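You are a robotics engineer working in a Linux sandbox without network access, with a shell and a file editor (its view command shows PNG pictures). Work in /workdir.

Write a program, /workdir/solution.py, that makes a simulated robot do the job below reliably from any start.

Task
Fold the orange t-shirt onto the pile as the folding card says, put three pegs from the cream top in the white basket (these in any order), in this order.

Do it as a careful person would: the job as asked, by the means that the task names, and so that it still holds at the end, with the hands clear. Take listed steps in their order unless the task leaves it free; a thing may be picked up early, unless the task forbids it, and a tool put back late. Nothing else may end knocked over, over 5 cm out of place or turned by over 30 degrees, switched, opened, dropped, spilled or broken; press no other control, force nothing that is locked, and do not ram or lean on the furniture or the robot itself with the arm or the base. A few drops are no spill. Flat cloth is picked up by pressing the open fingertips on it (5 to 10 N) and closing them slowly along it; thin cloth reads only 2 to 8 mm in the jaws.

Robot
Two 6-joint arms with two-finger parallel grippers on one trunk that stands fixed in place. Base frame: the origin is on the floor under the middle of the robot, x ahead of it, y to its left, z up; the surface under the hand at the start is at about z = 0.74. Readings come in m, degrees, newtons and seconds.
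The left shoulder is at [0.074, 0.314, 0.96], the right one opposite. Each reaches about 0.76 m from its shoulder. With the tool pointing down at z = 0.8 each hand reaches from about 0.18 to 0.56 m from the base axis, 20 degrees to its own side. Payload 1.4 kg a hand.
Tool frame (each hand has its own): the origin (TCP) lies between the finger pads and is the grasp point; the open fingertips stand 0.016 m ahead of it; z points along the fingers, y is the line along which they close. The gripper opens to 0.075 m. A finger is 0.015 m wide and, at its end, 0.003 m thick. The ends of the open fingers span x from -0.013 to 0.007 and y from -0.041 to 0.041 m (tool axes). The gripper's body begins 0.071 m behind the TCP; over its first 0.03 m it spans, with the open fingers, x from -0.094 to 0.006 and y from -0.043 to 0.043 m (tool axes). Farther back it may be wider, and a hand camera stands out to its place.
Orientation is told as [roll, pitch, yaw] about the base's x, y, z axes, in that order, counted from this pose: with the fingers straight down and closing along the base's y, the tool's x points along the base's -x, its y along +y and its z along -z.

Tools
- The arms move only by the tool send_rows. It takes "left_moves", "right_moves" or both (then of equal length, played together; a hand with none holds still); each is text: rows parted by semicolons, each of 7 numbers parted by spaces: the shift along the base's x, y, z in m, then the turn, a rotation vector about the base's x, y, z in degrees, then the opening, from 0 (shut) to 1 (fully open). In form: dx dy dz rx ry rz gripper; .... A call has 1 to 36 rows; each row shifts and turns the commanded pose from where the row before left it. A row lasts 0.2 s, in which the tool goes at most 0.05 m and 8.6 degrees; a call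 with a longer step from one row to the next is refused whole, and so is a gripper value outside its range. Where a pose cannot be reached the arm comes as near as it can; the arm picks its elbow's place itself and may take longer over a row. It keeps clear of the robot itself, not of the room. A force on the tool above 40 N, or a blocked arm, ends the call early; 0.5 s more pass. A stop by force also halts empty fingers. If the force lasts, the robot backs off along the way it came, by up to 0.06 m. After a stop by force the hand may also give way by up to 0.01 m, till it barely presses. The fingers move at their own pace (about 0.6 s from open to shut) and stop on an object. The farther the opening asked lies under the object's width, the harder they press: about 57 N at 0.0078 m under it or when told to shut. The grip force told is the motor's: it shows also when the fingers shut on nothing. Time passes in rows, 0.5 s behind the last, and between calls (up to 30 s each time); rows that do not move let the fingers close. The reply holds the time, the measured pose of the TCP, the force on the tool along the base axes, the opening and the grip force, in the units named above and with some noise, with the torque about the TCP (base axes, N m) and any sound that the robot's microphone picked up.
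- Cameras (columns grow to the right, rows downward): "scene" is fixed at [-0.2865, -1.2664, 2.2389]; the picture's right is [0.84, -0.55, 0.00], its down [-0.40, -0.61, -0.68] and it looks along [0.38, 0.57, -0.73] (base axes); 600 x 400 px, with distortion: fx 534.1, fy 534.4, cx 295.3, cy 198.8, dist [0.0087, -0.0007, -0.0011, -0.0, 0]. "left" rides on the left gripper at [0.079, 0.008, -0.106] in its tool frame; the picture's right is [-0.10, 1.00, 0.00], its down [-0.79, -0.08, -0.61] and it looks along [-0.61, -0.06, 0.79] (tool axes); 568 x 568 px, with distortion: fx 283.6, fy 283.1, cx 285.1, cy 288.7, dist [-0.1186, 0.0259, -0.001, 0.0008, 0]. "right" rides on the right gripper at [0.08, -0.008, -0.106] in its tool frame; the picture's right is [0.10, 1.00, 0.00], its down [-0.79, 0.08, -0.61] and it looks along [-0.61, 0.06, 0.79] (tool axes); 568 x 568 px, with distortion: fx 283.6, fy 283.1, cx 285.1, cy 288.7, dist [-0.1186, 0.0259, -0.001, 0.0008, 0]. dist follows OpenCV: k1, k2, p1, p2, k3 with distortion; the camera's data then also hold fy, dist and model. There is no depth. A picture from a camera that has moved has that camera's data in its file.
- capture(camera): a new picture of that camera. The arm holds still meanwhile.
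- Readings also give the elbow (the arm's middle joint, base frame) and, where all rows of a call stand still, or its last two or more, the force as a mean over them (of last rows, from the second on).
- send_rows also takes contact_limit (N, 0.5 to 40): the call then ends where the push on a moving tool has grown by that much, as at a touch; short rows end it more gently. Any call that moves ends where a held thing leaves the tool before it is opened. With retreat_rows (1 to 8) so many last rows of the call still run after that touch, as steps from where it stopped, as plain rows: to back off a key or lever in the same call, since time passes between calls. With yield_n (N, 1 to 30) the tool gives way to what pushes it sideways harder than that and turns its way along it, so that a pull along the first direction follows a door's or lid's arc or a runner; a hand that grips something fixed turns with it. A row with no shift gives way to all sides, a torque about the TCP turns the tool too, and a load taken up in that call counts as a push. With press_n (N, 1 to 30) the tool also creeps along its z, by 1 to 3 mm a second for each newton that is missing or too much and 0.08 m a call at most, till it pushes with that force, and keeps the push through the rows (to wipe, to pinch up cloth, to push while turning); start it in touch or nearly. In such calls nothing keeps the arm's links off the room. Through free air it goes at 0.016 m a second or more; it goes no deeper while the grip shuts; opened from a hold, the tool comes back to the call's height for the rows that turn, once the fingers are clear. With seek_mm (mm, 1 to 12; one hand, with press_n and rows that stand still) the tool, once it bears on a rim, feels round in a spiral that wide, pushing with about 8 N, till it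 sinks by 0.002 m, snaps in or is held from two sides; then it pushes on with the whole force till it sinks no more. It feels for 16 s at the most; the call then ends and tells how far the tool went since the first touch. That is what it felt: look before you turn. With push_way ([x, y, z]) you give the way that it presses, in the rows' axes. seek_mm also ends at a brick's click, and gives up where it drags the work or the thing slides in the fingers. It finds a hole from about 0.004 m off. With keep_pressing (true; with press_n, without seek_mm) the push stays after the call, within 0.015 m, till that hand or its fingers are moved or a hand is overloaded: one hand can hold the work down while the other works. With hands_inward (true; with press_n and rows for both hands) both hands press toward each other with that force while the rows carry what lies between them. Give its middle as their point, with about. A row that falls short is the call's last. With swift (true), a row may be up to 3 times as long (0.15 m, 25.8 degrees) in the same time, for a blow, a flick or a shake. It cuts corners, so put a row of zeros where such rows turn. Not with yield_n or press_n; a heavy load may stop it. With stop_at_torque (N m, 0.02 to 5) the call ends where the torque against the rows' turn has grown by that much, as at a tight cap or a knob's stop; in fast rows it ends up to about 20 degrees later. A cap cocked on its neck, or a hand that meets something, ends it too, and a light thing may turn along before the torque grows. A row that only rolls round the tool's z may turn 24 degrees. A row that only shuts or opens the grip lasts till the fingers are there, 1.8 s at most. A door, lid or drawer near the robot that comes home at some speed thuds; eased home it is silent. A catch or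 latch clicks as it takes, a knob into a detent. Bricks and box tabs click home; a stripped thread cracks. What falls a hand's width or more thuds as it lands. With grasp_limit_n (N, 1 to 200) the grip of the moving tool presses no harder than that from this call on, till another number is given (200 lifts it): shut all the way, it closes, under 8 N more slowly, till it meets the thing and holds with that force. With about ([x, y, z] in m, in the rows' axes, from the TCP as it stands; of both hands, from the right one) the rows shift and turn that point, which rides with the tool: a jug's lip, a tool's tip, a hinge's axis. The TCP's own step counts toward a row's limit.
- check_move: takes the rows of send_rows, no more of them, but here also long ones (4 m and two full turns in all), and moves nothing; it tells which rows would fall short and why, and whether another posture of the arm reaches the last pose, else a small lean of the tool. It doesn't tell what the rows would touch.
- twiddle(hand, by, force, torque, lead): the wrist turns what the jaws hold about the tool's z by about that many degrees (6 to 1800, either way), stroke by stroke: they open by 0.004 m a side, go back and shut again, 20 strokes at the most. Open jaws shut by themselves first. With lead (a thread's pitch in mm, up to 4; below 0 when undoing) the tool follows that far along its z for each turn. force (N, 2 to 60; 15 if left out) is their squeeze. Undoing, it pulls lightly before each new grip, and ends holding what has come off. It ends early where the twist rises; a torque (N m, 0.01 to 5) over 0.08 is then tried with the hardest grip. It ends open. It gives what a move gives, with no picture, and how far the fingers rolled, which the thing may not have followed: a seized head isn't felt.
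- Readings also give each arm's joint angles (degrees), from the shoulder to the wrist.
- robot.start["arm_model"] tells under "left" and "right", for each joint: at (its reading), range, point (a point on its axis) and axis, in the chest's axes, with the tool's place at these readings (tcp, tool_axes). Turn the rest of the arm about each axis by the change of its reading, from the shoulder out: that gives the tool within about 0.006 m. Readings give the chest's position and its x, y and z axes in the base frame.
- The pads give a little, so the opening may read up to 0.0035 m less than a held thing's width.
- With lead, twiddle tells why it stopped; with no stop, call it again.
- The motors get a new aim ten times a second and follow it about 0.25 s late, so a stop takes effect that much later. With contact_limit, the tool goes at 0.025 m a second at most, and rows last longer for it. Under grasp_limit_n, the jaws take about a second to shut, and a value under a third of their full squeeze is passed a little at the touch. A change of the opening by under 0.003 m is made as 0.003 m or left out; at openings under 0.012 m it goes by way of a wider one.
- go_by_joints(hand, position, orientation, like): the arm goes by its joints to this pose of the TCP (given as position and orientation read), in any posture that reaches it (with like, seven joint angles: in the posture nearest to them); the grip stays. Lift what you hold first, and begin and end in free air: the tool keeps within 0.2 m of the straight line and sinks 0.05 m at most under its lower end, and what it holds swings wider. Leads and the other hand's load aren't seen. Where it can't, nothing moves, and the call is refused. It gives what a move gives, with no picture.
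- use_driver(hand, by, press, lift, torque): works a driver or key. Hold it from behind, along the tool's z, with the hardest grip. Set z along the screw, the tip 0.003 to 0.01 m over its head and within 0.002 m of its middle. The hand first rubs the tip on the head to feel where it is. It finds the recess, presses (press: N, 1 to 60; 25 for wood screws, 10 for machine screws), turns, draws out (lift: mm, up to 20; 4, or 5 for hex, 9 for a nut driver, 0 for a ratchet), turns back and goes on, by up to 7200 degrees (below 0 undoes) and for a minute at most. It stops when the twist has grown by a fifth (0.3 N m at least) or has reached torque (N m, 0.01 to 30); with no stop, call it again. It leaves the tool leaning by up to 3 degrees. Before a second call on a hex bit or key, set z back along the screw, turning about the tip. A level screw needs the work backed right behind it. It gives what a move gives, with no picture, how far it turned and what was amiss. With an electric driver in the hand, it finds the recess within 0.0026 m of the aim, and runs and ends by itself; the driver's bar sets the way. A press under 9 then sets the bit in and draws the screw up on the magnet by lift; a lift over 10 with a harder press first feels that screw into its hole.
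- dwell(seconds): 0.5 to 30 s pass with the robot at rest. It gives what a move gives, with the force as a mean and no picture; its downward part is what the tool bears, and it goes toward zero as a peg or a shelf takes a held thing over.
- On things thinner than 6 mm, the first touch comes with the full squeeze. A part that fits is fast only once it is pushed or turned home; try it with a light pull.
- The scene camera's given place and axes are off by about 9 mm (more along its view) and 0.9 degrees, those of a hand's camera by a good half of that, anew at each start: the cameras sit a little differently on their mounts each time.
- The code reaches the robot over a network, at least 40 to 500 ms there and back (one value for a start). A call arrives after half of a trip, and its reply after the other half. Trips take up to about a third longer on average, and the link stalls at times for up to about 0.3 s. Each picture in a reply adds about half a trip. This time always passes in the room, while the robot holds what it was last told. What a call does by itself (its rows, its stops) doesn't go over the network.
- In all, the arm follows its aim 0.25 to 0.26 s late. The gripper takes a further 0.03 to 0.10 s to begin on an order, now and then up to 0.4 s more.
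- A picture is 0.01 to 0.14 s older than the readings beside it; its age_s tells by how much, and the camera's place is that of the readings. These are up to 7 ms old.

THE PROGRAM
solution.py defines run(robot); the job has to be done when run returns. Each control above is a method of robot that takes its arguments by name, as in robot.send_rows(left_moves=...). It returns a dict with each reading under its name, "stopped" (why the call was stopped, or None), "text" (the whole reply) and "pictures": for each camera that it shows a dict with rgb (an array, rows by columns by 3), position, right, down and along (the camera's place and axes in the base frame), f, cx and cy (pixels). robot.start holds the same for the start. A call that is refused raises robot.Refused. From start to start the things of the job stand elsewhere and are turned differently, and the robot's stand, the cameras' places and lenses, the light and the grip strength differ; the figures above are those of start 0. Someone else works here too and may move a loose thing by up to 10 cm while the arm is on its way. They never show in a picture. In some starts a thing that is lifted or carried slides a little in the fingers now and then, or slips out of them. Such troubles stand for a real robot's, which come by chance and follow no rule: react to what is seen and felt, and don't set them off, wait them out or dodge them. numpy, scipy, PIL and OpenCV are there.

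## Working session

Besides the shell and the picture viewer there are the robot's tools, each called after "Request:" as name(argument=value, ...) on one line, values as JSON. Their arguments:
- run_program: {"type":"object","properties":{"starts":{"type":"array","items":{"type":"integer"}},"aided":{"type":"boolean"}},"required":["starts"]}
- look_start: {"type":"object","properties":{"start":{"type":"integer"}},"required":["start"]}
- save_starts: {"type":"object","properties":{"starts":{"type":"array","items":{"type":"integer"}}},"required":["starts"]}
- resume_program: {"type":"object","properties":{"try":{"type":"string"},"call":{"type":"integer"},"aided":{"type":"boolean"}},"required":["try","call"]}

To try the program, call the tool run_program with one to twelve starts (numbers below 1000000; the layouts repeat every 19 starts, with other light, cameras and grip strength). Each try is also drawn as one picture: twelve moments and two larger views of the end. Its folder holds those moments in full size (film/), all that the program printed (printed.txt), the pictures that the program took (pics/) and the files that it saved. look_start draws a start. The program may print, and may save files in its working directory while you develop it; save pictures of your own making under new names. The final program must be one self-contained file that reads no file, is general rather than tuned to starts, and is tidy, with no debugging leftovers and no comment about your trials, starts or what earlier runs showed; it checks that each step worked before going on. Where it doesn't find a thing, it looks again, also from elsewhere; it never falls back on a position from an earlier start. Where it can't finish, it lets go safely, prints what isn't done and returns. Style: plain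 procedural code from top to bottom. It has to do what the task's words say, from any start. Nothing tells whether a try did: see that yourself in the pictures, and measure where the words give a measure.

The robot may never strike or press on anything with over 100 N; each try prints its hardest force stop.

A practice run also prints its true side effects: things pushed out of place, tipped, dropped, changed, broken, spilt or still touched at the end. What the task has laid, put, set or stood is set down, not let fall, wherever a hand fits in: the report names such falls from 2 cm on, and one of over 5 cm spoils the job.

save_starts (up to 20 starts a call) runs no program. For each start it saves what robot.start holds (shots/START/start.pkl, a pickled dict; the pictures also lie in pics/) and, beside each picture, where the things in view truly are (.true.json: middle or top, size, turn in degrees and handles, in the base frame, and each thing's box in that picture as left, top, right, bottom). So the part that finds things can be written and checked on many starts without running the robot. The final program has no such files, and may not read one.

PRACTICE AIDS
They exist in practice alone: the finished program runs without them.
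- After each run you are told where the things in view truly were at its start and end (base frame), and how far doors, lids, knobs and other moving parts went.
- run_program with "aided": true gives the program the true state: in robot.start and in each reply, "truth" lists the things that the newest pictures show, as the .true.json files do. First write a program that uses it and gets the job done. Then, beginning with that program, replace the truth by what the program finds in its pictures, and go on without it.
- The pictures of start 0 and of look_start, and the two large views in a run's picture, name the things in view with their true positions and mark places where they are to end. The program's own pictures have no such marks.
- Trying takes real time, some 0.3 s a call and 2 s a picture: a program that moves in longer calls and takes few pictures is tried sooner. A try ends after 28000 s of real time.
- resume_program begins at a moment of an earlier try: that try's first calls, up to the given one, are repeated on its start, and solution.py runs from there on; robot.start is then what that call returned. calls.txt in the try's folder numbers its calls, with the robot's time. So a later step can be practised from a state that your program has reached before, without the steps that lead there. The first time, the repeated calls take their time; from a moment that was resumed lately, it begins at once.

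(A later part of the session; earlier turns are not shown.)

```bash
cd /workdir && cat pegs.py exp.py dev.py
```

```text
# ---------------------------------------------------------------- the pegs

def hand_points(tip, axes, opening):
    """Points on the fingers, the gripper's body and its camera."""
    fingers = [[x, side * (opening / 2 + 0.004 + 0.2 * back), -back] for back in np.arange(0, 0.085, 0.012)
               for x in (-0.013 - 0.3 * back, 0.007) for side in (-1, 1)]
    body = [[x, y, -0.087] for x in np.linspace(-0.094, 0.006, 6) for y in (-0.048, 0, 0.048)]
    camera = [[x, y, -0.1] for x in (0.04, 0.06, 0.08, 0.104) for y in (-0.026, 0, 0.026)]
    return tip + np.array(fingers + body + camera) @ axes.T


def boxes_around(job, peg=None):
    """All that stands on the table but this peg, as (frame, half length and half width, top)."""
    basket, (length, width) = job["basket"], BASKET[1] - 0.005
    walls = [(np.r_[to_world(basket, middle), basket[2]], np.array(half), BASKET_RIM) for side in (-1, 1)
             for middle, half in (([side * length, 0], [0.006, width]), ([0, side * width], [length, 0.006]))]
    return (walls + [(job["pile"], PILE[1] + 0.01, PILE_TOP + 0.045)] + [thing + (TABLE + 0.03,) for thing in job["others"]]
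            + [(other, PEG, TABLE + 0.016) for other in job["pegs"] if other is not peg])


def room_for(boxes, points):
    return min(np.c_[np.abs(to_frame(frame, points)) - half, points[:, 2] - top].max(1).min() for frame, half, top in boxes)


def peg_grasp(job, hand, peg):
    """The pose that takes the peg by its sides, keeping off its neighbours and off whatever stands beyond it."""
    boxes, best = boxes_around(job, peg), (np.inf, None)
    far = np.linalg.norm(job["basket"][:2] - job["left"]["base"])
    later_lean = np.clip(4 * (far - 0.52), 0, 0.7) if hand == "left" else 0.0
    ways = [(0.6 * abs(lean - later_lean) + 1.5 * abs(roll) + 1.2 * abs(skew) + 25 * abs(along), yaw + skew, lean, roll, along)
            for yaw in (peg[2], peg[2] + np.pi) for skew in (0, -0.25, 0.25) for lean in np.arange(-0.6, 0.71, 0.1)
            for roll in np.arange(-0.4, 0.41, 0.1) for along in (0, -0.015, 0.015)]
    for cost, yaw, lean, roll, along in sorted(ways):
        tip, axes = at(to_world(peg, [along, 0]), TABLE + 0.001), tool_axes(yaw, lean, roll)
        if cost < best[0] and reaches(job, hand, tip, axes, 0.09) and reaches(job, hand, tip + 0.04 * UP, axes):
            points = hand_points(tip, axes, PEG_OPENING)
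            beyond = np.maximum((points - tip)[:, :2] * [1, SIDE[hand]], 0).max(0)
            outermost = [peg[0] > 0.42, SIDE[hand] * (peg[1] - to_world(job["first"], MIDDLE)[1]) > 0.5]
            cost += 80 * max(0.0, 0.01 - room_for(boxes, points)) + 15 * np.maximum(beyond - 0.05, 0) @ outermost
            best = min(best, (cost, (tip, axes)), key=lambda pair: pair[0])
    say("peg grasp", hand, peg, best[0])
    if best[1] is None:
        raise Trouble("a peg is out of reach")
    return best[1]


def over(job, hand, tip, axes, height):
    return within_reach(job, hand, at(tip, TABLE + height), axes, 0.8)


def pick_peg(job, hand, peg):
    """Looks at the peg from close by, takes it and lifts it; returns its outline in the tool's axes."""
    for _ in range(4):
        tip, axes = peg_grasp(job, hand, peg)
        travel(job, {hand: over(job, hand, tip, axes, 0.11) + (PEG_OPENING / FULL_OPEN,)})
        view = look(job, hand)
        keep(view, tag="peg")
        seen = [frame for frame, half in blue_things(view) if 0.018 < half[0] < 0.052 and half[1] < 0.022
                and not in_basket(job, frame) and np.linalg.norm(frame[:2] - peg[:2]) < 0.16]
        if not seen:
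            raise Trouble("a peg is not where it was")
        found = min(seen, key=lambda frame: np.linalg.norm(frame[:2] - peg[:2]))
        moved = np.linalg.norm(found[:2] - peg[:2]) > 0.02 or abs(wrap(found[2] - peg[2], np.pi)) > 0.25
        say("peg seen", found, (found - peg)[:2] * 1000, true_peg(job, found))
        peg[:] = np.r_[found[:2], peg[2] + wrap(found[2] - peg[2], np.pi)]
        if not moved:
            break
    tip, axes = peg_grasp(job, hand, peg)
    travel(job, {hand: over(job, hand, tip, axes, 0.07) + (PEG_OPENING / FULL_OPEN,)})
    touch_down(job, {hand: (tip[:2], axes, PEG_OPENING)}, 1.0, TABLE + 0.001, 0.04)
    shut(job, [hand], 30)
    tip, axes = true_pose(job, hand)
    say("peg held", job["reply"][hand + "_width"], *miss(job, [hand]))
    if not 0.006 < job["reply"][hand + "_width"] < 0.024:
        play(job, {hand: [(tip, axes, PEG_OPENING / FULL_OPEN)] * 3})
        raise Trouble("the fingers missed a peg")
    move(job, (0.025, {hand: over(job, hand, tip, axes, 0.04) + (0.0,)}), (FAST, {hand: over(job, hand, tip, axes, 0.11) + (0.0,)}))
    job["pegs"] = [other for other in job["pegs"] if other is not peg]
    outline = np.array([at(to_world(np.r_[tip[:2], peg[2]], [u, v]), TABLE) for u in np.linspace(-PEG[0], PEG[0], 7) for v in (-PEG[1], PEG[1])])
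    return (outline - tip) @ axes


def in_basket(job, peg):
    return clearance([(job["basket"], BASKET[1])], peg[None, :2]) < 0


def leaning_to(job, hand, tip, axes):
    """The axes leaned away from the arm's base just enough to reach this place; None if that is not enough."""
    across = np.cross(at(unit(tip[:2] - job[hand]["base"]), 0), UP)
    leaned = (turn(lean * across) @ axes for lean in np.arange(0, 0.91, 0.05))
    return next((axes for axes in leaned if reaches(job, hand, tip, axes, 0.07)), None)


def resting_pose(job, hand, outline, spots, floor):
    """The pose that lets the held peg down most gently at one of the spots, with the hand clear of all else."""
    boxes, best = boxes_around(job), (np.inf, None)
    normal = np.linalg.svd(outline - outline.mean(0))[2][2]
    level = turn(np.arccos(abs(normal[2])) * unit(np.cross(normal * -np.sign(normal[2]), [0, 0, -1])))
    for rank, spot in enumerate(spots):
        for swing in (0, 0.4, -0.4, 0.8, -0.8, 1.2, -1.2, 1.55, -1.55):
            cost, yaw = 0.0015 * rank + 0.05 * abs(swing), bearing(spot - job[hand]["base"]) + swing
            axes = leaning_to(job, hand, at(spot, floor), tool_axes(yaw) @ level) if cost < best[0] else None
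            if axes is None:
                continue
            peg, fingers = at(spot, 0) + outline @ axes.T, hand_points(at(spot, 0), axes, 0.03)
            points = np.vstack([fingers, peg * [1, 1, 0]])
            z = max([floor + 0.001 - peg[:, 2].mean(), TABLE - fingers[:, 2].min()]
                    + [top + 0.003 - np.min(points[np.all(np.abs(to_frame(frame, points)) < half + 0.013, axis=1), 2], initial=1)
                       for frame, half, top in boxes])
            drop = z + peg[:, 2].mean() - floor
            if drop < 0.035:
                best = min(best, (cost + 30 * drop + 8 * np.ptp(peg[:, 2]), (at(spot, z), axes), drop, np.ptp(peg[:, 2])), key=lambda pair: pair[0])
    say("resting", hand, best[0], best[1] and (best[1][0], "drop", round(best[2] * 1000), "tilt", round(best[3] * 1000), "lean", round(np.degrees(np.arccos(-best[1][1][2, 2]))), "yaw", round(np.degrees(bearing(best[1][1][:, 1])) - 90)))
    return best[1]


def check_held(job, hand):
    if job["reply"][hand + "_width"] < 0.005:
        raise Trouble("a peg has slipped out of the fingers")


def set_down(job, hand, outline, tip, axes):
    """Lowers the held peg to this pose, lets go and rises; returns the peg's frame."""
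    check_held(job, hand)
    move(job, (0.03, {hand: (tip + 0.015 * UP, axes, 0.0)}), (FAST, {}))
    check_held(job, hand)
    trim(job, [hand])
    play(job, {hand: [(tip + z * UP, axes, grip) for z, grip in ((0.007, 0), (0, 0), (0, 0), (0, 0.25), (0, 0.4), (0, 0.4))]})
    say("set down", *miss(job, [hand]))
    move(job, (0.025, {hand: over(job, hand, tip, axes, 0.06) + (0.4,)}), (FAST, {hand: over(job, hand, tip, axes, 0.12) + (0.4,)}))
    job["pegs"].append(np.r_[tip[:2], bearing(axes @ (outline[-1] - outline[1]))])
    return job["pegs"][-1]


def basket_spots(job, hand):
    spots = grid(job["basket"], (-0.06, 0.061), (-0.072, 0.073), 0.012).reshape(-1, 2)
    return sorted(spots, key=lambda spot: np.linalg.norm(spot - job["basket"][:2]) + 0.3 * np.linalg.norm(spot - job[hand]["base"]))


def put_in_basket(job, hand, outline):
    """Takes the held peg over the basket, makes sure that the basket is still there and lays the peg in it."""
    for _ in range(3):
        pose = resting_pose(job, hand, outline, basket_spots(job, hand), BASKET_FLOOR)
        if pose is None:
            raise Trouble("the basket is out of reach")
        travel(job, {hand: over(job, hand, *pose, 0.12) + (0.0,)})
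        check_held(job, hand)
        view = look(job, hand)
        keep(view, tag="basket")
        basket, seen = find_basket(job, [view])
        say("basket seen", basket, seen, (basket - job["basket"]) * 1000)
        if seen < 0.3 or np.linalg.norm(basket[:2] - job["basket"][:2]) < 0.025:
            break
        job["basket"] = basket
    set_down(job, hand, outline, *pose)


def park(job, hands):
    y = to_world(job["first"], MIDDLE)[1]
    travel(job, {hand: within_reach(job, hand, np.array([0.28, y / 2 + SIDE[hand] * 0.32, 0.98]), tool_axes(0.0)) + (1.0,) for hand in hands})


def hand_over(job, outline):
    """Lays the peg that the right hand holds on a free place that the left hand reaches."""
    things = things_on_table(job)
    spots = [np.array([x, y]) for x in np.arange(max(job["edge"] + 0.09, 0.3), 0.48, 0.03) for y in np.arange(-0.12, 0.13, 0.03)]
    spots.sort(key=lambda spot: max(np.linalg.norm(spot - job[hand]["base"]) for hand in HANDS)
               + 5 * max(0.0, 0.11 - clearance(things, spot[None])))
    pose = resting_pose(job, "right", outline, spots[:6], TABLE)
    if pose is None:
        raise Trouble("there is no free place to hand a peg over")
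    travel(job, {"right": over(job, "right", *pose, 0.11) + (0.0,)})
    peg = set_down(job, "right", outline, *pose)
    park(job, ["right"])
    return peg


def bring_peg(job, peg):
    """Brings one peg into the basket, from the right hand to the left by way of the table where need be."""
    if np.linalg.norm(peg[:2] - job["left"]["base"]) > max(0.55, np.linalg.norm(peg[:2] - job["right"]["base"])):
        park(job, ["left"])
        peg = hand_over(job, pick_peg(job, "right", peg))
    put_in_basket(job, "left", pick_peg(job, "left", peg))


def gather_pegs(job):
    """Brings pegs to the basket till three are in it and the pictures show no loose one."""
    laid = 0
    for round_ in range(7):
        stage("pegs")
        views = look_around(job, round_ // 2)
        basket, seen = find_basket(job, views)
        if seen > 0.3:
            job["basket"] = basket
        views.append(look_at(job, "left", job["basket"][:2], 0.0, 0.26))
        job["basket"], seen = find_basket(job, views)
        job["pegs"], job["others"] = find_pegs(views)
        loose = [peg for peg in job["pegs"] if not in_basket(job, peg)]
        say("ROUND", round_, job["basket"], seen, job["pegs"], len(loose))
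        if seen < 0.3:
            continue
        if not loose and max(laid, len(job["pegs"])) >= 3:
            return
        park(job, HANDS)
        for peg in sorted(loose, key=lambda peg: -peg[1]):
            try:
                bring_peg(job, peg)
                laid += 1
            except Trouble as trouble:
                print("Trying again:", trouble)
                say("TROUBLE", trouble, traceback.format_exc()[-900:])
                for hand in HANDS:
                    lift_off(job, [hand], max(0.0, TABLE + 0.1 - job[hand]["goal"][0][2]))
                break
    raise Trouble("not all three pegs are in the basket")


BASE = {"flap roll": 0.0, "sleeve z": 0.009, "far v": 0.045, "together": True, "shoulder roll": 0.1, "shoulder least": 0.002, "h": 0.2, "pull": 0.115,
        "short": 0.012, "power": 2.0, "spread": 0.004, "tow u": 0.1, "lift": 0.08, "cloth": True}
VARIANTS = {
    38: {"together": False, "shoulder roll": 0.06, "flap roll": 0.05},
    60: {"lift": 0.11},
    36: {"together": False, "shoulder roll": 0.1, "flap roll": 0.05, "lift": 0.11},
    27: {"shoulder roll": 0.14, "flap roll": 0.05},
    33: {"together": False, "shoulder roll": 0.06},
    40: {"shoulder roll": 0.07, "lift": 0.06}}


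def run(robot):
    job = begin(robot)
    VAR.update(BASE, **VARIANTS.get(start_number(), {}))
    say("variant", VAR)
    shirt, views = survey(job)
    job["first"], job["edge"] = shirt.copy(), to_world(shirt, OUTLINE)[:, 0].min() - 0.02
    job["true0"] = truth_frame(truth("orange t-shirt"))
    stage("around")
    find_things(job, shirt)
    say("ROUGH PILE", (job["pile"] - true_pile(job)) * 1000)
    mark(job, "survey", shirt=shirt)
    if VAR["cloth"]:
        overview(job, to_world(shirt, MIDDLE))
        strip = turn_strip(job, fold_sides(job, shirt))
        mark(job, "turned", shirt=strip)
        packet = half_fold(job, strip)
        stage("packet")
        packet, _ = measure_packet(job, packet)
        mark(job, "half", shirt=packet)
        packet = line_up(job, packet, on_pile(job["pile"]))
        stage("staged")
        packet, right_edge = measure_packet(job, packet)
        mark(job, "staged", shirt=packet)
        stage("pile")
        park(job, ["left"])
        pile_edge = measure_pile(job)
        tow(job, packet, right_edge, pile_edge)
        stage("done")
        look_at(job, "right", job["pile"][:2], job["pile"][2])
        mark(job, "done", pile=job["pile"])
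        say("PILE MOVED", (true_pile(job) - job["pile"]) * 1000)
        stage("patted")
        for i, spots in enumerate(([[0, 0]], [[-0.075, -0.045], [-0.075, 0.045]], [[0.07, 0.045], [0.07, -0.045]], [[0, -0.05], [0, 0.05]])):
            pat(job, "right", job["pile"], spots, PILE_TOP + 0.002)
            look_at(job, "right", job["pile"][:2], job["pile"][2])
            mark(job, f"pat{i}", pile=job["pile"])
    gather_pegs(job)
    park(job, HANDS)


# ================================================================ development only
import os, pickle, time, sys, traceback
np.set_printoptions(precision=4, suppress=True, linewidth=200)
LOG, T0, JOB = [], time.time(), {}
def say(*a):
    with open("say.txt", "a") as f: print(*a, file=f)
class Spy:
    def __init__(self, robot):
        self.robot, self.start, self.n, self.refused = robot, robot.start, 0, robot.Refused
        self.Refused = robot.Refused
        LOG.append(("start", {}, robot.start))
    def __getattr__(self, name):
        def call(**kw):
            r = getattr(self.robot, name)(**kw); self.n += 1
            LOG.append((name, kw, r))
            if "t" in r:
                extra = [l for l in r["text"].split("\n") if any(w in l for w in ("reach", "sound", "heard", "itself", "left the", "slid"))]
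                say(f"  #{self.n} {name} {[k for k in kw if 'moves' not in k]} t={r['t']} wall={time.time()-T0:.0f} stop={r['stopped']}", *[f"| {h[0]} {r[h+'_position']} F{r[h+'_force']} w{r[h+'_width']} {r[h+'_gripper_force']}" for h in HANDS if h + "_moves" in kw], *extra)
            return r
        return call
def start_number():
    return int(os.getcwd().split("start")[-1].split("_")[0])
def truth(name):
    for _, _, r in LOG[::-1]:
        for t in r.get("truth", []):
            if t["name"] == name and "centre" in t: return t
def truth_frame(T):
    c = np.array(T['own_corners'])[:, :2]; o = (c[0] + c[1]) / 2; u = (c[2] + c[3]) / 2 - o
    v = (c[0] - c[1]) + (c[3] - c[2]); u2 = np.array([v[1], -v[0]]); u = u2 * np.sign(u2 @ u)
    return np.r_[o, bearing(u)]
SHOTS, STAGE = [], ["survey"]
def stage(tag): STAGE[0] = tag
def snap(job, tag, *names):
    for n in names: keep(look(job, n), tag=tag)
def keep(*views, tag=None):
    for v in views: SHOTS.append((tag or STAGE[0], {k: x for k, x in v.items() if k not in ("smooth", "edges", "tint")}))
def miss(job, hands):
    out = []
    for h in hands:
        tip, axes = true_pose(job, h)
        out += [h[0], np.round((tip - job[h]["goal"][0]) * 1000, 1), "rot", np.round(np.degrees(axes.T @ turn_vector(axes @ job[h]["goal"][1].T)), 1)]
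    return out
def as_mine(job, t, turn_by=0):
    return np.r_[to_world(job["first"], to_frame(job["true0"], np.array((t.get("centre") or t["top"])[:2]))), wrap(np.radians(t["yaw"] + turn_by) + wrap(job["first"][2] - job["true0"][2]))]
def all_truth(): return [t for _, _, r in LOG for t in r.get("truth", [])]
def true_pile(job):
    T = [t for t in all_truth() if t["name"] == "folded orange t-shirt" and "centre" in t and t["centre"][2] > 0.76]
    return as_mine(job, T[-1], 90) if T and "true0" in job else np.zeros(3)
def true_peg(job, found):
    T = [as_mine(job, t) for t in LOG[-1][2].get("truth", []) if t["name"] == "peg"]
    return min([(found - t)[:2] * 1000 for t in T], key=np.linalg.norm) if T else None
def mark(job, tag, **extra):
    state = {k: v for k, v in job.items() if k not in ("robot", "reply", "opening views")}
    pickle.dump((job["robot"].n, state, extra), open(f"mark_{tag}.pkl", "wb"))
    say("MARK", tag, "call", job["robot"].n)
_run = run
def run(robot):
    try:
        _run(Spy(robot))
    except Exception:
        say(traceback.format_exc()); print(traceback.format_exc()[-300:])
    finally:
        pickle.dump(SHOTS, open("shots.pkl", "wb"))
        pickle.dump([(a, b, {k: v for k, v in c.items() if k != "pictures"}) for a, b, c in LOG], open("log.pkl", "wb"))
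def mock_patch(m):
    global track, fold_line, find_shape, blue_things
    fold_line = lambda *a, **k: np.poly1d([0.092])
    track = lambda views, frame, *a, **k: (frame, 100)
    _find = find_shape
    find_shape = lambda views, votes, outline, *a: (m.pile, 1.0) if outline is PILE else (m.basket, 1.0) if outline is BASKET else _find(views, votes, outline, *a)
    blue_things = lambda view: [(p.copy(), PEG) for p in m.pegs] + m.trays
    global set_down
    _set = set_down
    def set_down(job, *a):
        p = _set(job, *a); m.pegs[m.last] = p.copy(); return p
    global pick_peg
    _pick = pick_peg
    def pick_peg(job, hand, peg):
        m.last = int(np.argmin([np.linalg.norm((p - peg)[:2]) for p in m.pegs])); m.width = 0.012; return _pick(job, hand, peg)
```

```bash
cd /workdir && cat mock.py fin.py ctop.py p1.py tr.py; ls runs | tail -20
```

```text
# kinematic mock: python3 mock.py startnumber...  (runs solution.py in /tmp/mock_startN)
import sys,os,pickle,copy,importlib.util,shutil
import core as C
from core import *
from lay import things,tframe
class Refused(Exception): pass
class Mock:
    Refused=Refused
    def __init__(s,n):
        s.start=pickle.load(open(f'/workdir/shots/{n%19}/start.pkl','rb')); os.chdir('/workdir'); s.things=things(n%19)
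        s.arm={h:make_arm(s.start,h) for h in HANDS}; s.pose={h:read_pose(s.start,h) for h in HANDS}; s.grip={h:1. for h in HANDS}; s.t=0
        s.cam={h:(s.pose[h][1].T@(np.array(p['position'])-s.pose[h][0]), s.pose[h][1].T@np.array([p['right'],p['down'],p['along']]).T) for h in HANDS for p in [s.start['pictures'][h]]}
        s.shirt=[tframe(t) for t in s.things if 'own_corners' in t][0]
        P=[t for t in s.things if 'folded' in t['name'] and t['centre'][2]>.76]
        if not P:
            x,y,a={1:(.443,-.593,-16),2:(.45,-.68,0),5:(.45,-.62,0)}[n%19]; P=[dict(name='folded orange t-shirt',centre=[x,y,.771],size=[.189,.229,.021],yaw=a-90)]; s.things+=P
        s.pile=np.r_[P[0]['centre'][:2],np.radians(P[0]['yaw']+90)]
        if not any(t['name']=='white basket' for t in s.things):
            x,y,a={1:(.684,.414,77),2:(.717,.04,-107),5:(.76,.244,2),9:(.714,.191,-161),10:(.737,.261,-5),12:(.774,.462,83)}[n%19]; s.things+=[dict(name='white basket',centre=[x,y,.765],size=[.195,.215,.05],yaw=a)]
        fr=lambda t:np.r_[t['centre'][:2],np.radians(t['yaw'])]; s.width=.006
        s.basket=[fr(t) for t in s.things if t['name']=='white basket'][0]; s.pegs=[fr(t) for t in s.things if t['name']=='peg']; s.trays=[(fr(t),np.array(t['size'][:2])/2) for t in s.things if 'tray' in t['name']]
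        while len(s.pegs)<3: s.pegs.append(np.array([.27,-.64,1.])); print('made up a peg')
        s.q={h:read_joints(s.start,h) for h in HANDS}; s.start['truth']=s.things
    def ik(s,h,pose):
        a=s.arm[h]; q,room=inverse(a,pose[0]+TIP*pose[1][:,2],pose[1]); q[3]-=WRIST_SAG*np.sin(np.sum((q-SQUARE_ARM)[1:4])); return q,room
    def reply(s,text=''):
        r={'t':round(s.t,1),'stopped':None,'text':text,'pictures':{}}
        for h in HANDS:
            q=np.zeros(7); q[JOINTS]=np.degrees(s.q[h]); p,a=forward(s.arm[h],s.q[h])[:2]
            r.update({h+'_position':list(np.round(p,4)),h+'_orientation':list(Rotation.from_matrix(a@DOWN).as_euler('xyz',degrees=True)),h+'_force':[0,0,max(0,(CLOTH-(p+TIP*a[:,2])[2])/(0.0062*np.linalg.norm(p[:2]-s.arm[h]['base'])))],h+'_width':max(s.width,s.grip[h]*.075),h+'_gripper_force':50,h+'_joint angles':list(q)})
        return r
    def send_rows(s,**kw):
        text=''
        for h in HANDS:
            if h+'_moves' not in kw: continue
            rows=np.array([[float(x) for x in r.split()] for r in kw[h+'_moves'].split(';')]); assert len(rows)<=36
            for i,r in enumerate(rows):
                assert np.linalg.norm(r[:3])<=.05 and np.linalg.norm(r[3:6])<=8.6 and 0<=r[6]<=1,r
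                s.pose[h]=(s.pose[h][0]+r[:3],turn(np.radians(r[3:6]))@s.pose[h][1]); s.grip[h]=r[6]
                q,room=s.ik(h,s.pose[h]); s.q[h]=q
                if room<-0.005: text+=f'\n{h} out of reach row {i} room {room:.3f} q {np.degrees(q).round()}'
        s.t+=.2*len(rows)+.5
        if text: print('  REACH',round(s.t,1),text.split('\n')[1])
        return s.reply(text)
    def capture(s,camera):
        p=dict(s.start['pictures'][camera])
        if camera in HANDS:
            t,a=forward(s.arm[camera],s.q[camera])[:2]; A=a@s.cam[camera][1]; p.update(position=t+a@s.cam[camera][0],right=A[:,0],down=A[:,1],along=A[:,2])
            t,a=true_forward(s.arm[camera],s.q[camera])[:2]; v=dict(p,place=t+a@s.cam[camera][0],axes=a@s.cam[camera][1])
            im=np.full((568,568,3),(170,165,150),np.uint8)
            P=to_world(s.shirt,np.vstack([np.linspace(a,b,20) for a,b in zip(OUTLINE,np.roll(OUTLINE,-1,0))])); px=project(v,np.c_[P,np.full(len(P),CLOTH)])
            if (px[:,0]>-999).sum()>2: cv2.fillPoly(im,[np.round(px[px[:,0]>-999]*8).astype(np.int32)],(200,120,20),shift=3)
            p['rgb']=im
        return {'pictures':{camera:p},'text':'','stopped':None}
for n in map(int,sys.argv[1:]):
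    m=Mock(n); d=f'/tmp/mock_start{n}'; shutil.rmtree(d,ignore_errors=True); os.makedirs(d); os.chdir(d)
    spec=importlib.util.spec_from_file_location('sol','/workdir/solution.py'); M=importlib.util.module_from_spec(spec); spec.loader.exec_module(M)
    if hasattr(M,'mock_patch'): M.mock_patch(m)
    worst={}
    def note(k,v):
        k=(M.STAGE[0],k); worst[k]=min(worst.get(k,9),v)
    def bones(arm,tip,axes):
        tcp,tool,P,D=true_forward(arm,inverse(arm,tip,axes)[0]); chain=[P[2],P[3],tcp-0.166*tool[:,2],tcp-0.08*tool[:,2]]
        return np.vstack([np.linspace(a,b,6) for a,b in zip(chain,chain[1:])]+[tcp+tool@[0.06,0,-0.106],tcp+tool@[-0.06,0,-0.09]])
    BODY=np.vstack([HAND_CORNERS,[[0.1,0,-0.09],[0.079,0.025,-0.09],[0.079,-0.025,-0.09]]])
    def spy(job,paths,_play=M.play,**k):
        for i in range(len(next(iter(paths.values())))):
            P={h:paths[h][i][:2] if h in paths else job[h]['goal'] for h in HANDS}
            a,b=(bones(job[h],*P[h]) for h in HANDS); note('arms',np.linalg.norm(a[:,None]-b,axis=-1).min()-0.135)
            for h in paths:
                pts=P[h][0]+(BODY-[0,0,TIP])@P[h][1].T; note('table',pts[:,2].min()-TABLE-.01); note('room',inverse(job[h],*P[h])[1]-0.02); note('body',body_gap(job,h,*P[h])+.013)
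                for t in m.things:
                    if t['name'] in('white basket','folding card','folded orange t-shirt'):
                        g=np.c_[np.abs(to_frame(np.r_[t['centre'][:2],np.radians(t['yaw'])],pts))-np.array(t['size'][:2])/2,pts[:,2]-t['centre'][2]-t['size'][2]/2]
                        note(t['name'][:8],g.max(1).min())
        return _play(job,paths,**k)
    M.play=spy
    if os.environ.get('PEGS'): M.BASE['cloth']=False
    import time; t0=time.time(); M.run(m); print('start',n,'t',round(m.t,1),'cpu',round(time.time()-t0),{f'{a}.{b}':round(v*1000) for (a,b),v in worst.items() if v<0.012})
    os.system("grep -hE '^('\"${G:-zzz}\"'|Trouble|TROUBLE|.*Error)' say.txt | cut -c1-170")
# fin.py runs... : true end state of the shirt in the top pile shirt's frame (mm)
import pickle,sys,numpy as np
from core import *
np.set_printoptions(precision=0,suppress=True,linewidth=200)
for run in sys.argv[1:]:
    L=pickle.load(open(run+'/log.pkl','rb')); A=[t for _,_,c in L for t in c.get('truth',[]) if 'centre' in t]
    P=[t for t in A if t['name']=='folded orange t-shirt' and t['centre'][2]>.76]; S=[t for t in A if t['name']=='orange t-shirt'][-1]
    if not P: print(run,'no pile'); continue
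    f=np.r_[P[-1]['centre'][:2],np.radians(P[-1]['yaw']+90)]; F=lambda p:np.round(1000*to_frame(f,np.array(p))).astype(int).tolist()
    if len(sys.argv)==2: print(S)
    C=np.array(F(S['corners'])); C=C[np.argsort(np.arctan2(C[:,1],C[:,0]))]
    print(run[-9:],'centre',F(S['centre']),'neck',F(S['neck']),'corners(nr,fr,fl,nl)',C.tolist(),'top',round(1000*(S['top_z']-.782)),'low',round(1000*(min(c[2] for c in S['corners']+S['own_corners'])-.782)),'pile moved',np.round(1000*(np.array(P[-1]['centre'][:2])-P[0]['centre'][:2])),P[-1]['yaw']-P[0]['yaw'])
# ctop.py out cols cell tags runs... : top view centred on the truth of the shirt, for each single view with the tag (tag[:cam[:idx]])
import sys,pickle,os
from core import *
out,nc,cell=sys.argv[1],int(sys.argv[2]),float(sys.argv[3]);T=[]; H=float(os.environ.get('H',.16))
for run in sys.argv[5:]:
    S=pickle.load(open(run+'/shots.pkl','rb'))
    for sp in sys.argv[4].split(','):
        tag,cam,i=(sp.split(':')+['',''])[:3]
        V=[v for t,v in S if t==tag and v['name']!='scene' and (not cam or v['name']==cam)]
        if len(V)<=int(i or 0): T.append(np.zeros((len(np.arange(-H,H,cell)),)*2+(3,),np.uint8)); continue
        v=V[int(i or 0)]; Z=.80 if tag in('done','patted','fixed') else .77 if tag=='pile' else .755
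        m={'done':'done','patted':'done','fixed':'done','pile':'done','packet':'half'}.get(tag,tag)
        try:
            _,_,ex=pickle.load(open(f'{run}/mark_{m}.pkl','rb'))
            f=ex['pile'] if 'pile' in ex else np.r_[to_world(ex['shirt'],[.11,0]),ex['shirt'][2]]
        except FileNotFoundError: f=np.array([.4,0,0])
        G=grid(f,(-H,H),(-H,H),cell); im=np.ascontiguousarray(sample(v,v['rgb'],G,Z)[::-1,::-1])
        n=im.shape[0]; cv2.rectangle(im,(int(n/2-.0945/cell),int(n/2-.1145/cell)),(int(n/2+.0945/cell),int(n/2+.1145/cell)),(0,255,255),1)
        cv2.putText(im,run.split('start')[-1]+' '+tag,(3,13),0,0.45,(0,255,255),1); T.append(im)
while len(T)%nc: T.append(T[0]*0)
cv2.imwrite(out,np.vstack([np.hstack(T[i:i+nc]) for i in range(0,len(T),nc)])[:,:,::-1])
import sys,pickle,re,glob
from core import *
np.set_printoptions(precision=1,suppress=True,linewidth=200)
def print_row(view, frame, z):
    points = grid(frame, (-0.07, 0.07), (-0.085, 0.085), 0.001)
    r, g, b = np.moveaxis(sample(view, smooth(view), points, z), -1, 0)
    mask = (b > 0.55 * r) & (b > 20)
    mask = cv2.morphologyEx(mask.astype(np.uint8), cv2.MORPH_OPEN, np.ones((3, 3), np.uint8)) > 0
    return points[mask], mask
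T=[]
for run in sorted(glob.glob('runs/01[89]_*')):
    S=pickle.load(open(run+'/shots.pkl','rb')); V=[v for t,v in S if t=='pile']
    if not V: continue
    v=V[0]; txt=open(run+'/say.txt').read(); m=re.search(r'^PILE \[(.*?)\] \[.*?\] \d+ \[(.*?)\]',txt,re.M)
    f=np.array(m.group(1).split(),float); true=f-np.array(m.group(2).split(),float)/1000
    P,mask=print_row(v,f,.782)
    uv=to_frame(true,P)*1000
    d=np.linalg.eigh(np.cov(uv.T))[1][:,1]; d*=np.sign(d[1])
    print(run[-11:],len(P),'mean',uv.mean(0),'v ends',np.percentile(uv[:,1],[0.3,99.7]),'u ends',np.percentile(uv[:,0],[1,99]),'angle',np.round(-1000*d[0]),'edge fit',(np.r_[to_frame(true,f),f[2]-true[2]])*1000)
    im=sample(v,v['rgb'],grid(true,(-.14,.14),(-.12,.12),.001),.782); im[70:210,35:205][mask[:140,:170]]//=1
    cv2.rectangle(im,(25,25),(214,254),(0,255,255),1); T.append(np.vstack([im[::-1,::-1],np.pad(np.dstack([mask[::-1,::-1][:140,:170]*255]*3).astype(np.uint8),((0,0),(35,im.shape[1]-205),(0,0)))]))
while len(T)%6: T.append(T[0]*0)
cv2.imwrite('v/a.png',np.vstack([np.hstack(T[i:i+6]) for i in range(0,len(T),6)])[:,:,::-1])
# tr.py runs... : truth of the shirt at each mark and at the end
import pickle,sys,re,numpy as np
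for run in sys.argv[1:]:
    L=pickle.load(open(run+'/log.pkl','rb')); marks=dict(re.findall(r'MARK (\w+) call (\d+)',open(run+'/say.txt').read())); marks['end']=len(L)-1
    o=[]
    for tag,n in marks.items():
        for a,b,c in L[:int(n)+1][::-1]:
            T=[t for t in c.get('truth',[]) if t['name']=='orange t-shirt' and 'centre' in t]
            if T: t=T[0]; o.append(f"{tag} {1000*(t['centre'][2]-.74):.0f}/{1000*(t['top_z']-.74):.0f}"); break
    print(run[-9:],' | '.join(o),'open',t['lies_open'])
015_start113
016_start113
017_start132
017_start27
017_start34
017_start36
017_start38
017_start60
018_start27
018_start33
018_start36
018_start38
018_start40
018_start60
019_start27
019_start33
019_start36
019_start38
019_start40
019_start60
```

```bash
cd /workdir && python3 ctop.py v/a.png 6 0.0009 packet:right,staged:right,done,patted::3 runs/019_start60 runs/019_start40 runs/019_start27 2>&1 | tail -3; python3 fin.py runs/019_*
```

```text
9_start27 centre [-17, 8] neck [92, -14] corners(nr,fr,fl,nl) [[-107, -73], [83, -95], [77, 102], [-105, 102]] top 30 low 5 pile moved [0. 0.] 0.0
9_start33 centre [-8, 31] neck [106, 30] corners(nr,fr,fl,nl) [[-90, -55], [101, -65], [89, 117], [-106, 114]] top 36 low 5 pile moved [  5. -20.] 1.0
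9_start36 centre [-7, 25] neck [111, 49] corners(nr,fr,fl,nl) [[-105, -63], [109, -55], [115, 101], [-96, 130]] top 29 low -37 pile moved [ 0. -1.] 0.0
9_start38 centre [-13, 15] neck [99, 28] corners(nr,fr,fl,nl) [[-111, -64], [103, -64], [83, 108], [-112, 102]] top 38 low 4 pile moved [ 0. -1.] 0.0
9_start40 centre [-3, 21] neck [106, 4] corners(nr,fr,fl,nl) [[-106, -59], [103, -74], [109, 100], [-91, 115]] top 32 low -1 pile moved [ -7. -33.] 5.0
9_start60 centre [-16, 9] neck [93, -6] corners(nr,fr,fl,nl) [[-105, -79], [89, -90], [69, 113], [-119, 99]] top 30 low -4 pile moved [0. 0.] 0.0
```

View /workdir/v/a.png

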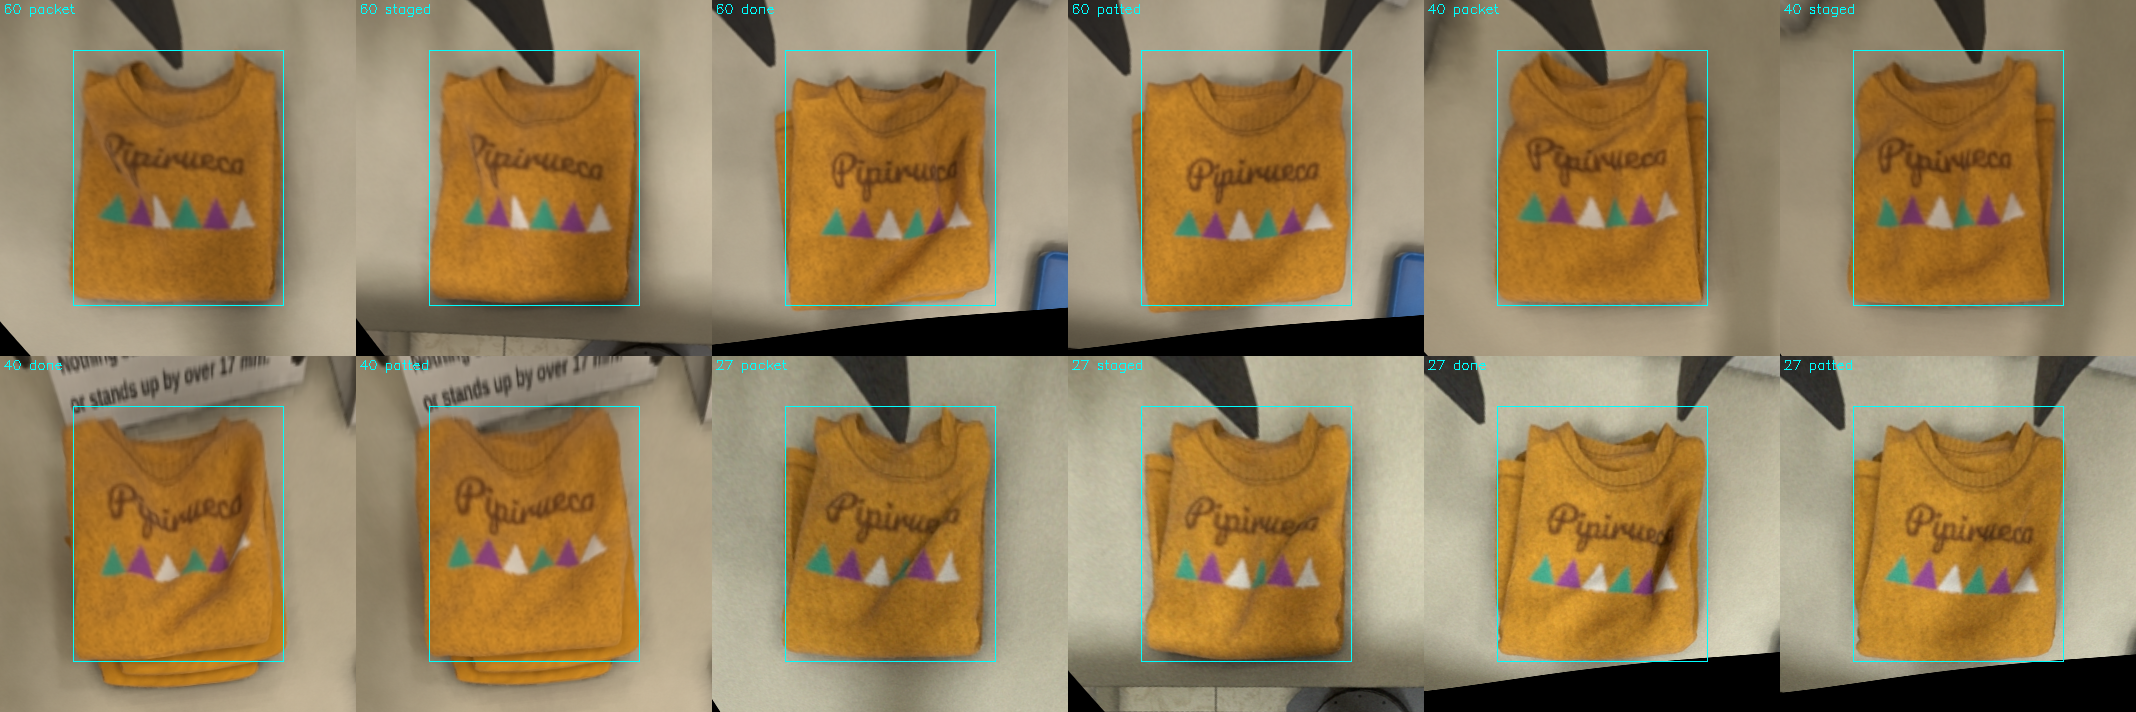

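```bash
cd /workdir && python3 fin.py runs/019_start60 | head -3; cat runs/019_start60/printed.txt | head -20; ls runs/019_start60
```

```text
{'name': 'orange t-shirt', 'centre': [0.359, -0.382, 0.793], 'corners': [[0.286, -0.484, 0.786], [0.479, -0.461, 0.787], [0.424, -0.265, 0.778], [0.242, -0.311, 0.79]], 'top_z': 0.812, 'own_corners': [[0.438, -0.315, 0.792], [0.449, -0.392, 0.788], [0.367, -0.39, 0.793], [0.388, -0.414, 0.797]], 'lies_open': 0.28, 'neck': [0.469, -0.378, 0.783]}
9_start60 centre [-16, 9] neck [93, -6] corners(nr,fr,fl,nl) [[-105, -79], [89, -90], [69, 113], [-119, 99]] top 30 low -4 pile moved [0. 0.] 0.0
calls.txt
film
film.png
log.pkl
mark_done.pkl
mark_far.pkl
mark_half.pkl
mark_near.pkl
mark_pat0.pkl
mark_pat1.pkl
mark_pat2.pkl
mark_pat3.pkl
mark_slid.pkl
mark_staged.pkl
mark_survey.pkl
mark_turned.pkl
pics
printed.txt
say.txt
shots.pkl
solution.py
```

```bash
cd /workdir && for r in runs/018_* runs/019_*; do echo $r $(grep -hE '^(NEAR|WIDTH)' $r/say.txt | tr '\n' ' '); done; for r in runs/019_*; do echo $r; grep -hE '^(PACKET|pinched)' $r/say.txt | cut -c1-150; done
```

```text
runs/018_start27 NEAR [0.09 0.1025] WIDTH [0.1875 0.1997] WIDTH [0.1523 0.2025]
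runs/018_start33 NEAR [0.0846 0.0994] WIDTH [0.1787 0.2 ] WIDTH [0.1876 0.1937]
runs/018_start36 NEAR [0.083 0.1137] WIDTH [0.187 0.2184] WIDTH [0.142 0.2181]
runs/018_start38 NEAR [0.0894 0.0991] WIDTH [0.1853 0.1957] WIDTH [0.1617 0.1977]
runs/018_start40 NEAR [0.0914 0.0874] WIDTH [0.1935 0.2012] WIDTH [0.1912 0.1977]
runs/018_start60 NEAR [0.089 0.0985] WIDTH [0.1844 0.1987] WIDTH [0.1546 0.1982]
runs/019_start27 NEAR [0.0802 0.0911] WIDTH [0.1763 0.1701] WIDTH [0.1742 0.1691]
runs/019_start33 NEAR [0.0689 0.0884] WIDTH [0.1663 0.1823] WIDTH [0.1636 0.1795]
runs/019_start36 NEAR [0.0721 0.0963] WIDTH [0.1718 0.1921] WIDTH [0.1714 0.1871]
runs/019_start38 NEAR [0.0824 0.0847] WIDTH [0.1752 0.1659] WIDTH [0.1685 0.1654]
runs/019_start40 NEAR [0.0763 0.0777] WIDTH [0.1735 0.172 ] WIDTH [0.1786 0.1702]
runs/019_start60 NEAR [0.0837 0.1018] WIDTH [0.1766 0.1879] WIDTH [0.1743 0.184 ]
runs/019_start27
pinched [0.0031, 0.0025] [55.1, 54.9] l [ 6.3 -2.3 -1. ] rot [-1.  -0.1 -0.1] r [ 1.5 -0.9 -0.9] rot [ 0.7 -0.9  0.2]
pinched [0.005, 0.0022] [12.6, 46.5] l [-7.9  0.  -0.2] rot [ 1.7 -0.4  0.4] r [-6.6 -1.3 -0.1] rot [-0.8  1.2 -0.1]
pinched [0.002, 0.0028] [55.0, 54.7] l [-21.9   4.   -3. ] rot [ 6.1  0.1 -1.4] r [-2.  -1.9  0. ] rot [-0.5  0.2  0.1]
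PACKET [ 0.3677 -0.0147  0.1872] [  9.2627 -27.4941 155.8249] 236 [0.0917 0.0941] [0.0832 0.0911]
PACKET [ 0.2038  0.0228 -0.0175] [  1.3947   6.0269 -35.5865] 110 [0.0834 0.0918] [0.0876 0.0917]
pinched [0.005] [54.6] r [4.2 4.1 2.1] rot [-0.3 -1.4 -0.7]
runs/019_start33
pinched [0.0025, 0.0034] [55.0, 46.9] l [ 5.1  0.9 -1.1] rot [-0.6 -0.4  0.6] r [3.4 0.1 0.1] rot [-0.6 -0.1  0.3]
pinched [0.0016, 0.0025] [57.2, 59.6] l [-6.5 -2.5 -3.7] rot [ 0.9  0.6 -0.1] r [-3.9 -4.3 -1.4] rot [ 1.   1.1 -0.9]
pinched [0.0032] [48.2] l [ 8.2 -1.1  0.9] rot [-1.7  0.   0.2]
pinched [0.0038] [54.9] r [5.3 1.5 0.4] rot [ 1.1 -0.3  0. ]
PACKET [ 0.4261 -0.1074 -0.1465] [14.6404 -0.9453 56.3935] 180 [0.0838 0.0696] [0.0909 0.0954]
PACKET [ 0.3866 -0.1438  0.1556] [  8.4425 -25.0242 137.7818] 137 [0.0962 0.0794] [0.0749 0.0865]
pinched [0.004] [51.4] r [1.7 5.8 3.3] rot [-2.  -0.4 -0.8]
pinched [0.0067] [49.7] r [2.1 5.8 3.4] rot [-1.5 -0.8 -1. ]
runs/019_start36
pinched [0.0023, 0.004] [52.8, 10.7] l [ 6.9 -2.   0.6] rot [-1.2 -0.2  0.2] r [-3.8  0.9  0.7] rot [1.2 0.3 0. ]
pinched [0.0018, 0.0034] [53.2, 45.3] l [-11.9   0.4  -2.2] rot [ 1.7  1.4 -0.3] r [-12.1   0.2  -0.5] rot [ 2.6 -0.  -0. ]
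pinched [0.0012] [49.6] l [ 2.6 -0.5  1.3] rot [-0.5  0.3  0.1]
pinched [0.0018] [53.3] l [-5.3  3.3  1. ] rot [ 1.5  0.5 -0.2]
pinched [0.0053] [8.9] r [-4.3 -2.4  2.6] rot [-1.4  1.2  0.2]
PACKET [ 0.3664 -0.1206 -0.0418] [  0.2853 -24.7709 204.6629] 174 [0.1293 0.0992] [0.0908 0.108 ]
PACKET [ 0.3989 -0.1005  0.0809] [-5.7468 -3.1839 24.5667] 180 [0.1185 0.0904] [0.0879 0.1147]
pinched [0.0044] [53.0] r [-3.   5.1  1.1] rot [-2.1  0.7 -0.2]
pinched [0.0046] [52.6] r [-1.6  5.6  1.1] rot [-1.9  0.4  0.3]
runs/019_start38
pinched [0.0025, 0.0025] [46.8, 57.1] l [3.5 0.4 0.6] rot [-0.1 -0.7  0.7] r [10.5  1.  -0.6] rot [ 1.2 -0.2 -0.9]
pinched [0.0019, 0.0032] [57.4, 57.0] l [-9.5  0.9 -1.3] rot [0.6 0.7 0.4] r [-5.6  0.2  0.2] rot [-1.4 -0.2 -0.8]
pinched [0.0034] [48.0] l [5.8 0.2 1.7] rot [-1.3  0.4  0.1]
pinched [0.003] [56.8] r [8.8 0.1 0.7] rot [ 1.9  0.2 -0.5]
PACKET [ 0.3744 -0.0339 -0.0291] [13.5646 -9.4924 35.1914] 148 [0.0872 0.0777] [0.0821 0.097 ]
PACKET [ 0.3004 -0.0312 -0.0221] [ 2.8446 -2.4376 -3.191 ] 140 [0.0884 0.0818] [0.0745 0.0974]
pinched [0.0057] [54.1] r [2.  6.3 1.5] rot [-2.2  0.3 -0.7]
runs/019_start40
pinched [0.0029, 0.0034] [50.7, 50.8] l [ 6.2 -0.1 -1.1] rot [-0.5 -0.7  0.3] r [ 5.7 -1.8  0.5] rot [-0.8 -0.1  0.1]
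pinched [0.0019, 0.0034] [51.0, 45.2] l [-6.7 -1.3 -2.8] rot [ 1.   1.2 -1.1] r [-6.2  0.1 -0.4] rot [ 1.7 -0.1  0.1]
pinched [0.0031, 0.0041] [51.4, 51.1] l [4.4 0.6 0.5] rot [-1.7  0.3 -0.2] r [-0.9 -1.7 -1.4] rot [-0.3  0.8  0.2]
PACKET [ 0.37   -0.1893 -0.0597] [ 12.6698  -0.4309 -10.3474] 227 [0.0939 0.0799] [0.0926 0.0903]
PACKET [ 0.3673 -0.2195  0.1679] [ -1.9812  -4.1872 -59.0393] 189 [0.0942 0.0885] [0.0823 0.0836]
pinched [0.0058] [51.4] r [-0.2  4.5  0.8] rot [-1.9 -0.2 -0.5]
runs/019_start60
pinched [0.003, 0.0023] [52.8, 53.5] l [ 4.1 -1.3  0.5] rot [-1.  -0.2  0. ] r [ 4.   0.1 -1.9] rot [-0.  -0.9  0.4]
pinched [0.0025, 0.0016] [52.8, 53.0] l [-6.5  0.3  0.4] rot [1.1 0.2 0.3] r [-8.3  0.   0.3] rot [-1.3  0.4 -0. ]
pinched [0.003, 0.0035] [52.9, 52.9] l [1.3 3.4 0.1] rot [-0.7  1.2 -0.4] r [ 1.6 -2.9 -0.7] rot [ 0.6  0.9 -0. ]
PACKET [0.3634 0.0308 0.0114] [  3.293    3.9019 -21.9773] 250 [0.0972 0.0828] [0.0957 0.0885]
PACKET [0.2204 0.0387 0.0394] [ 2.465  -0.4067  3.1548] 129 [0.0943 0.0825] [0.0878 0.0901]
pinched [0.0044] [53.3] r [0.5 4.3 1.4] rot [-1.2  0.3 -0.3]
pinched [0.0053] [53.1] r [1.4 6.5 1.3] rot [-1.7  0.1 -0.1]
```

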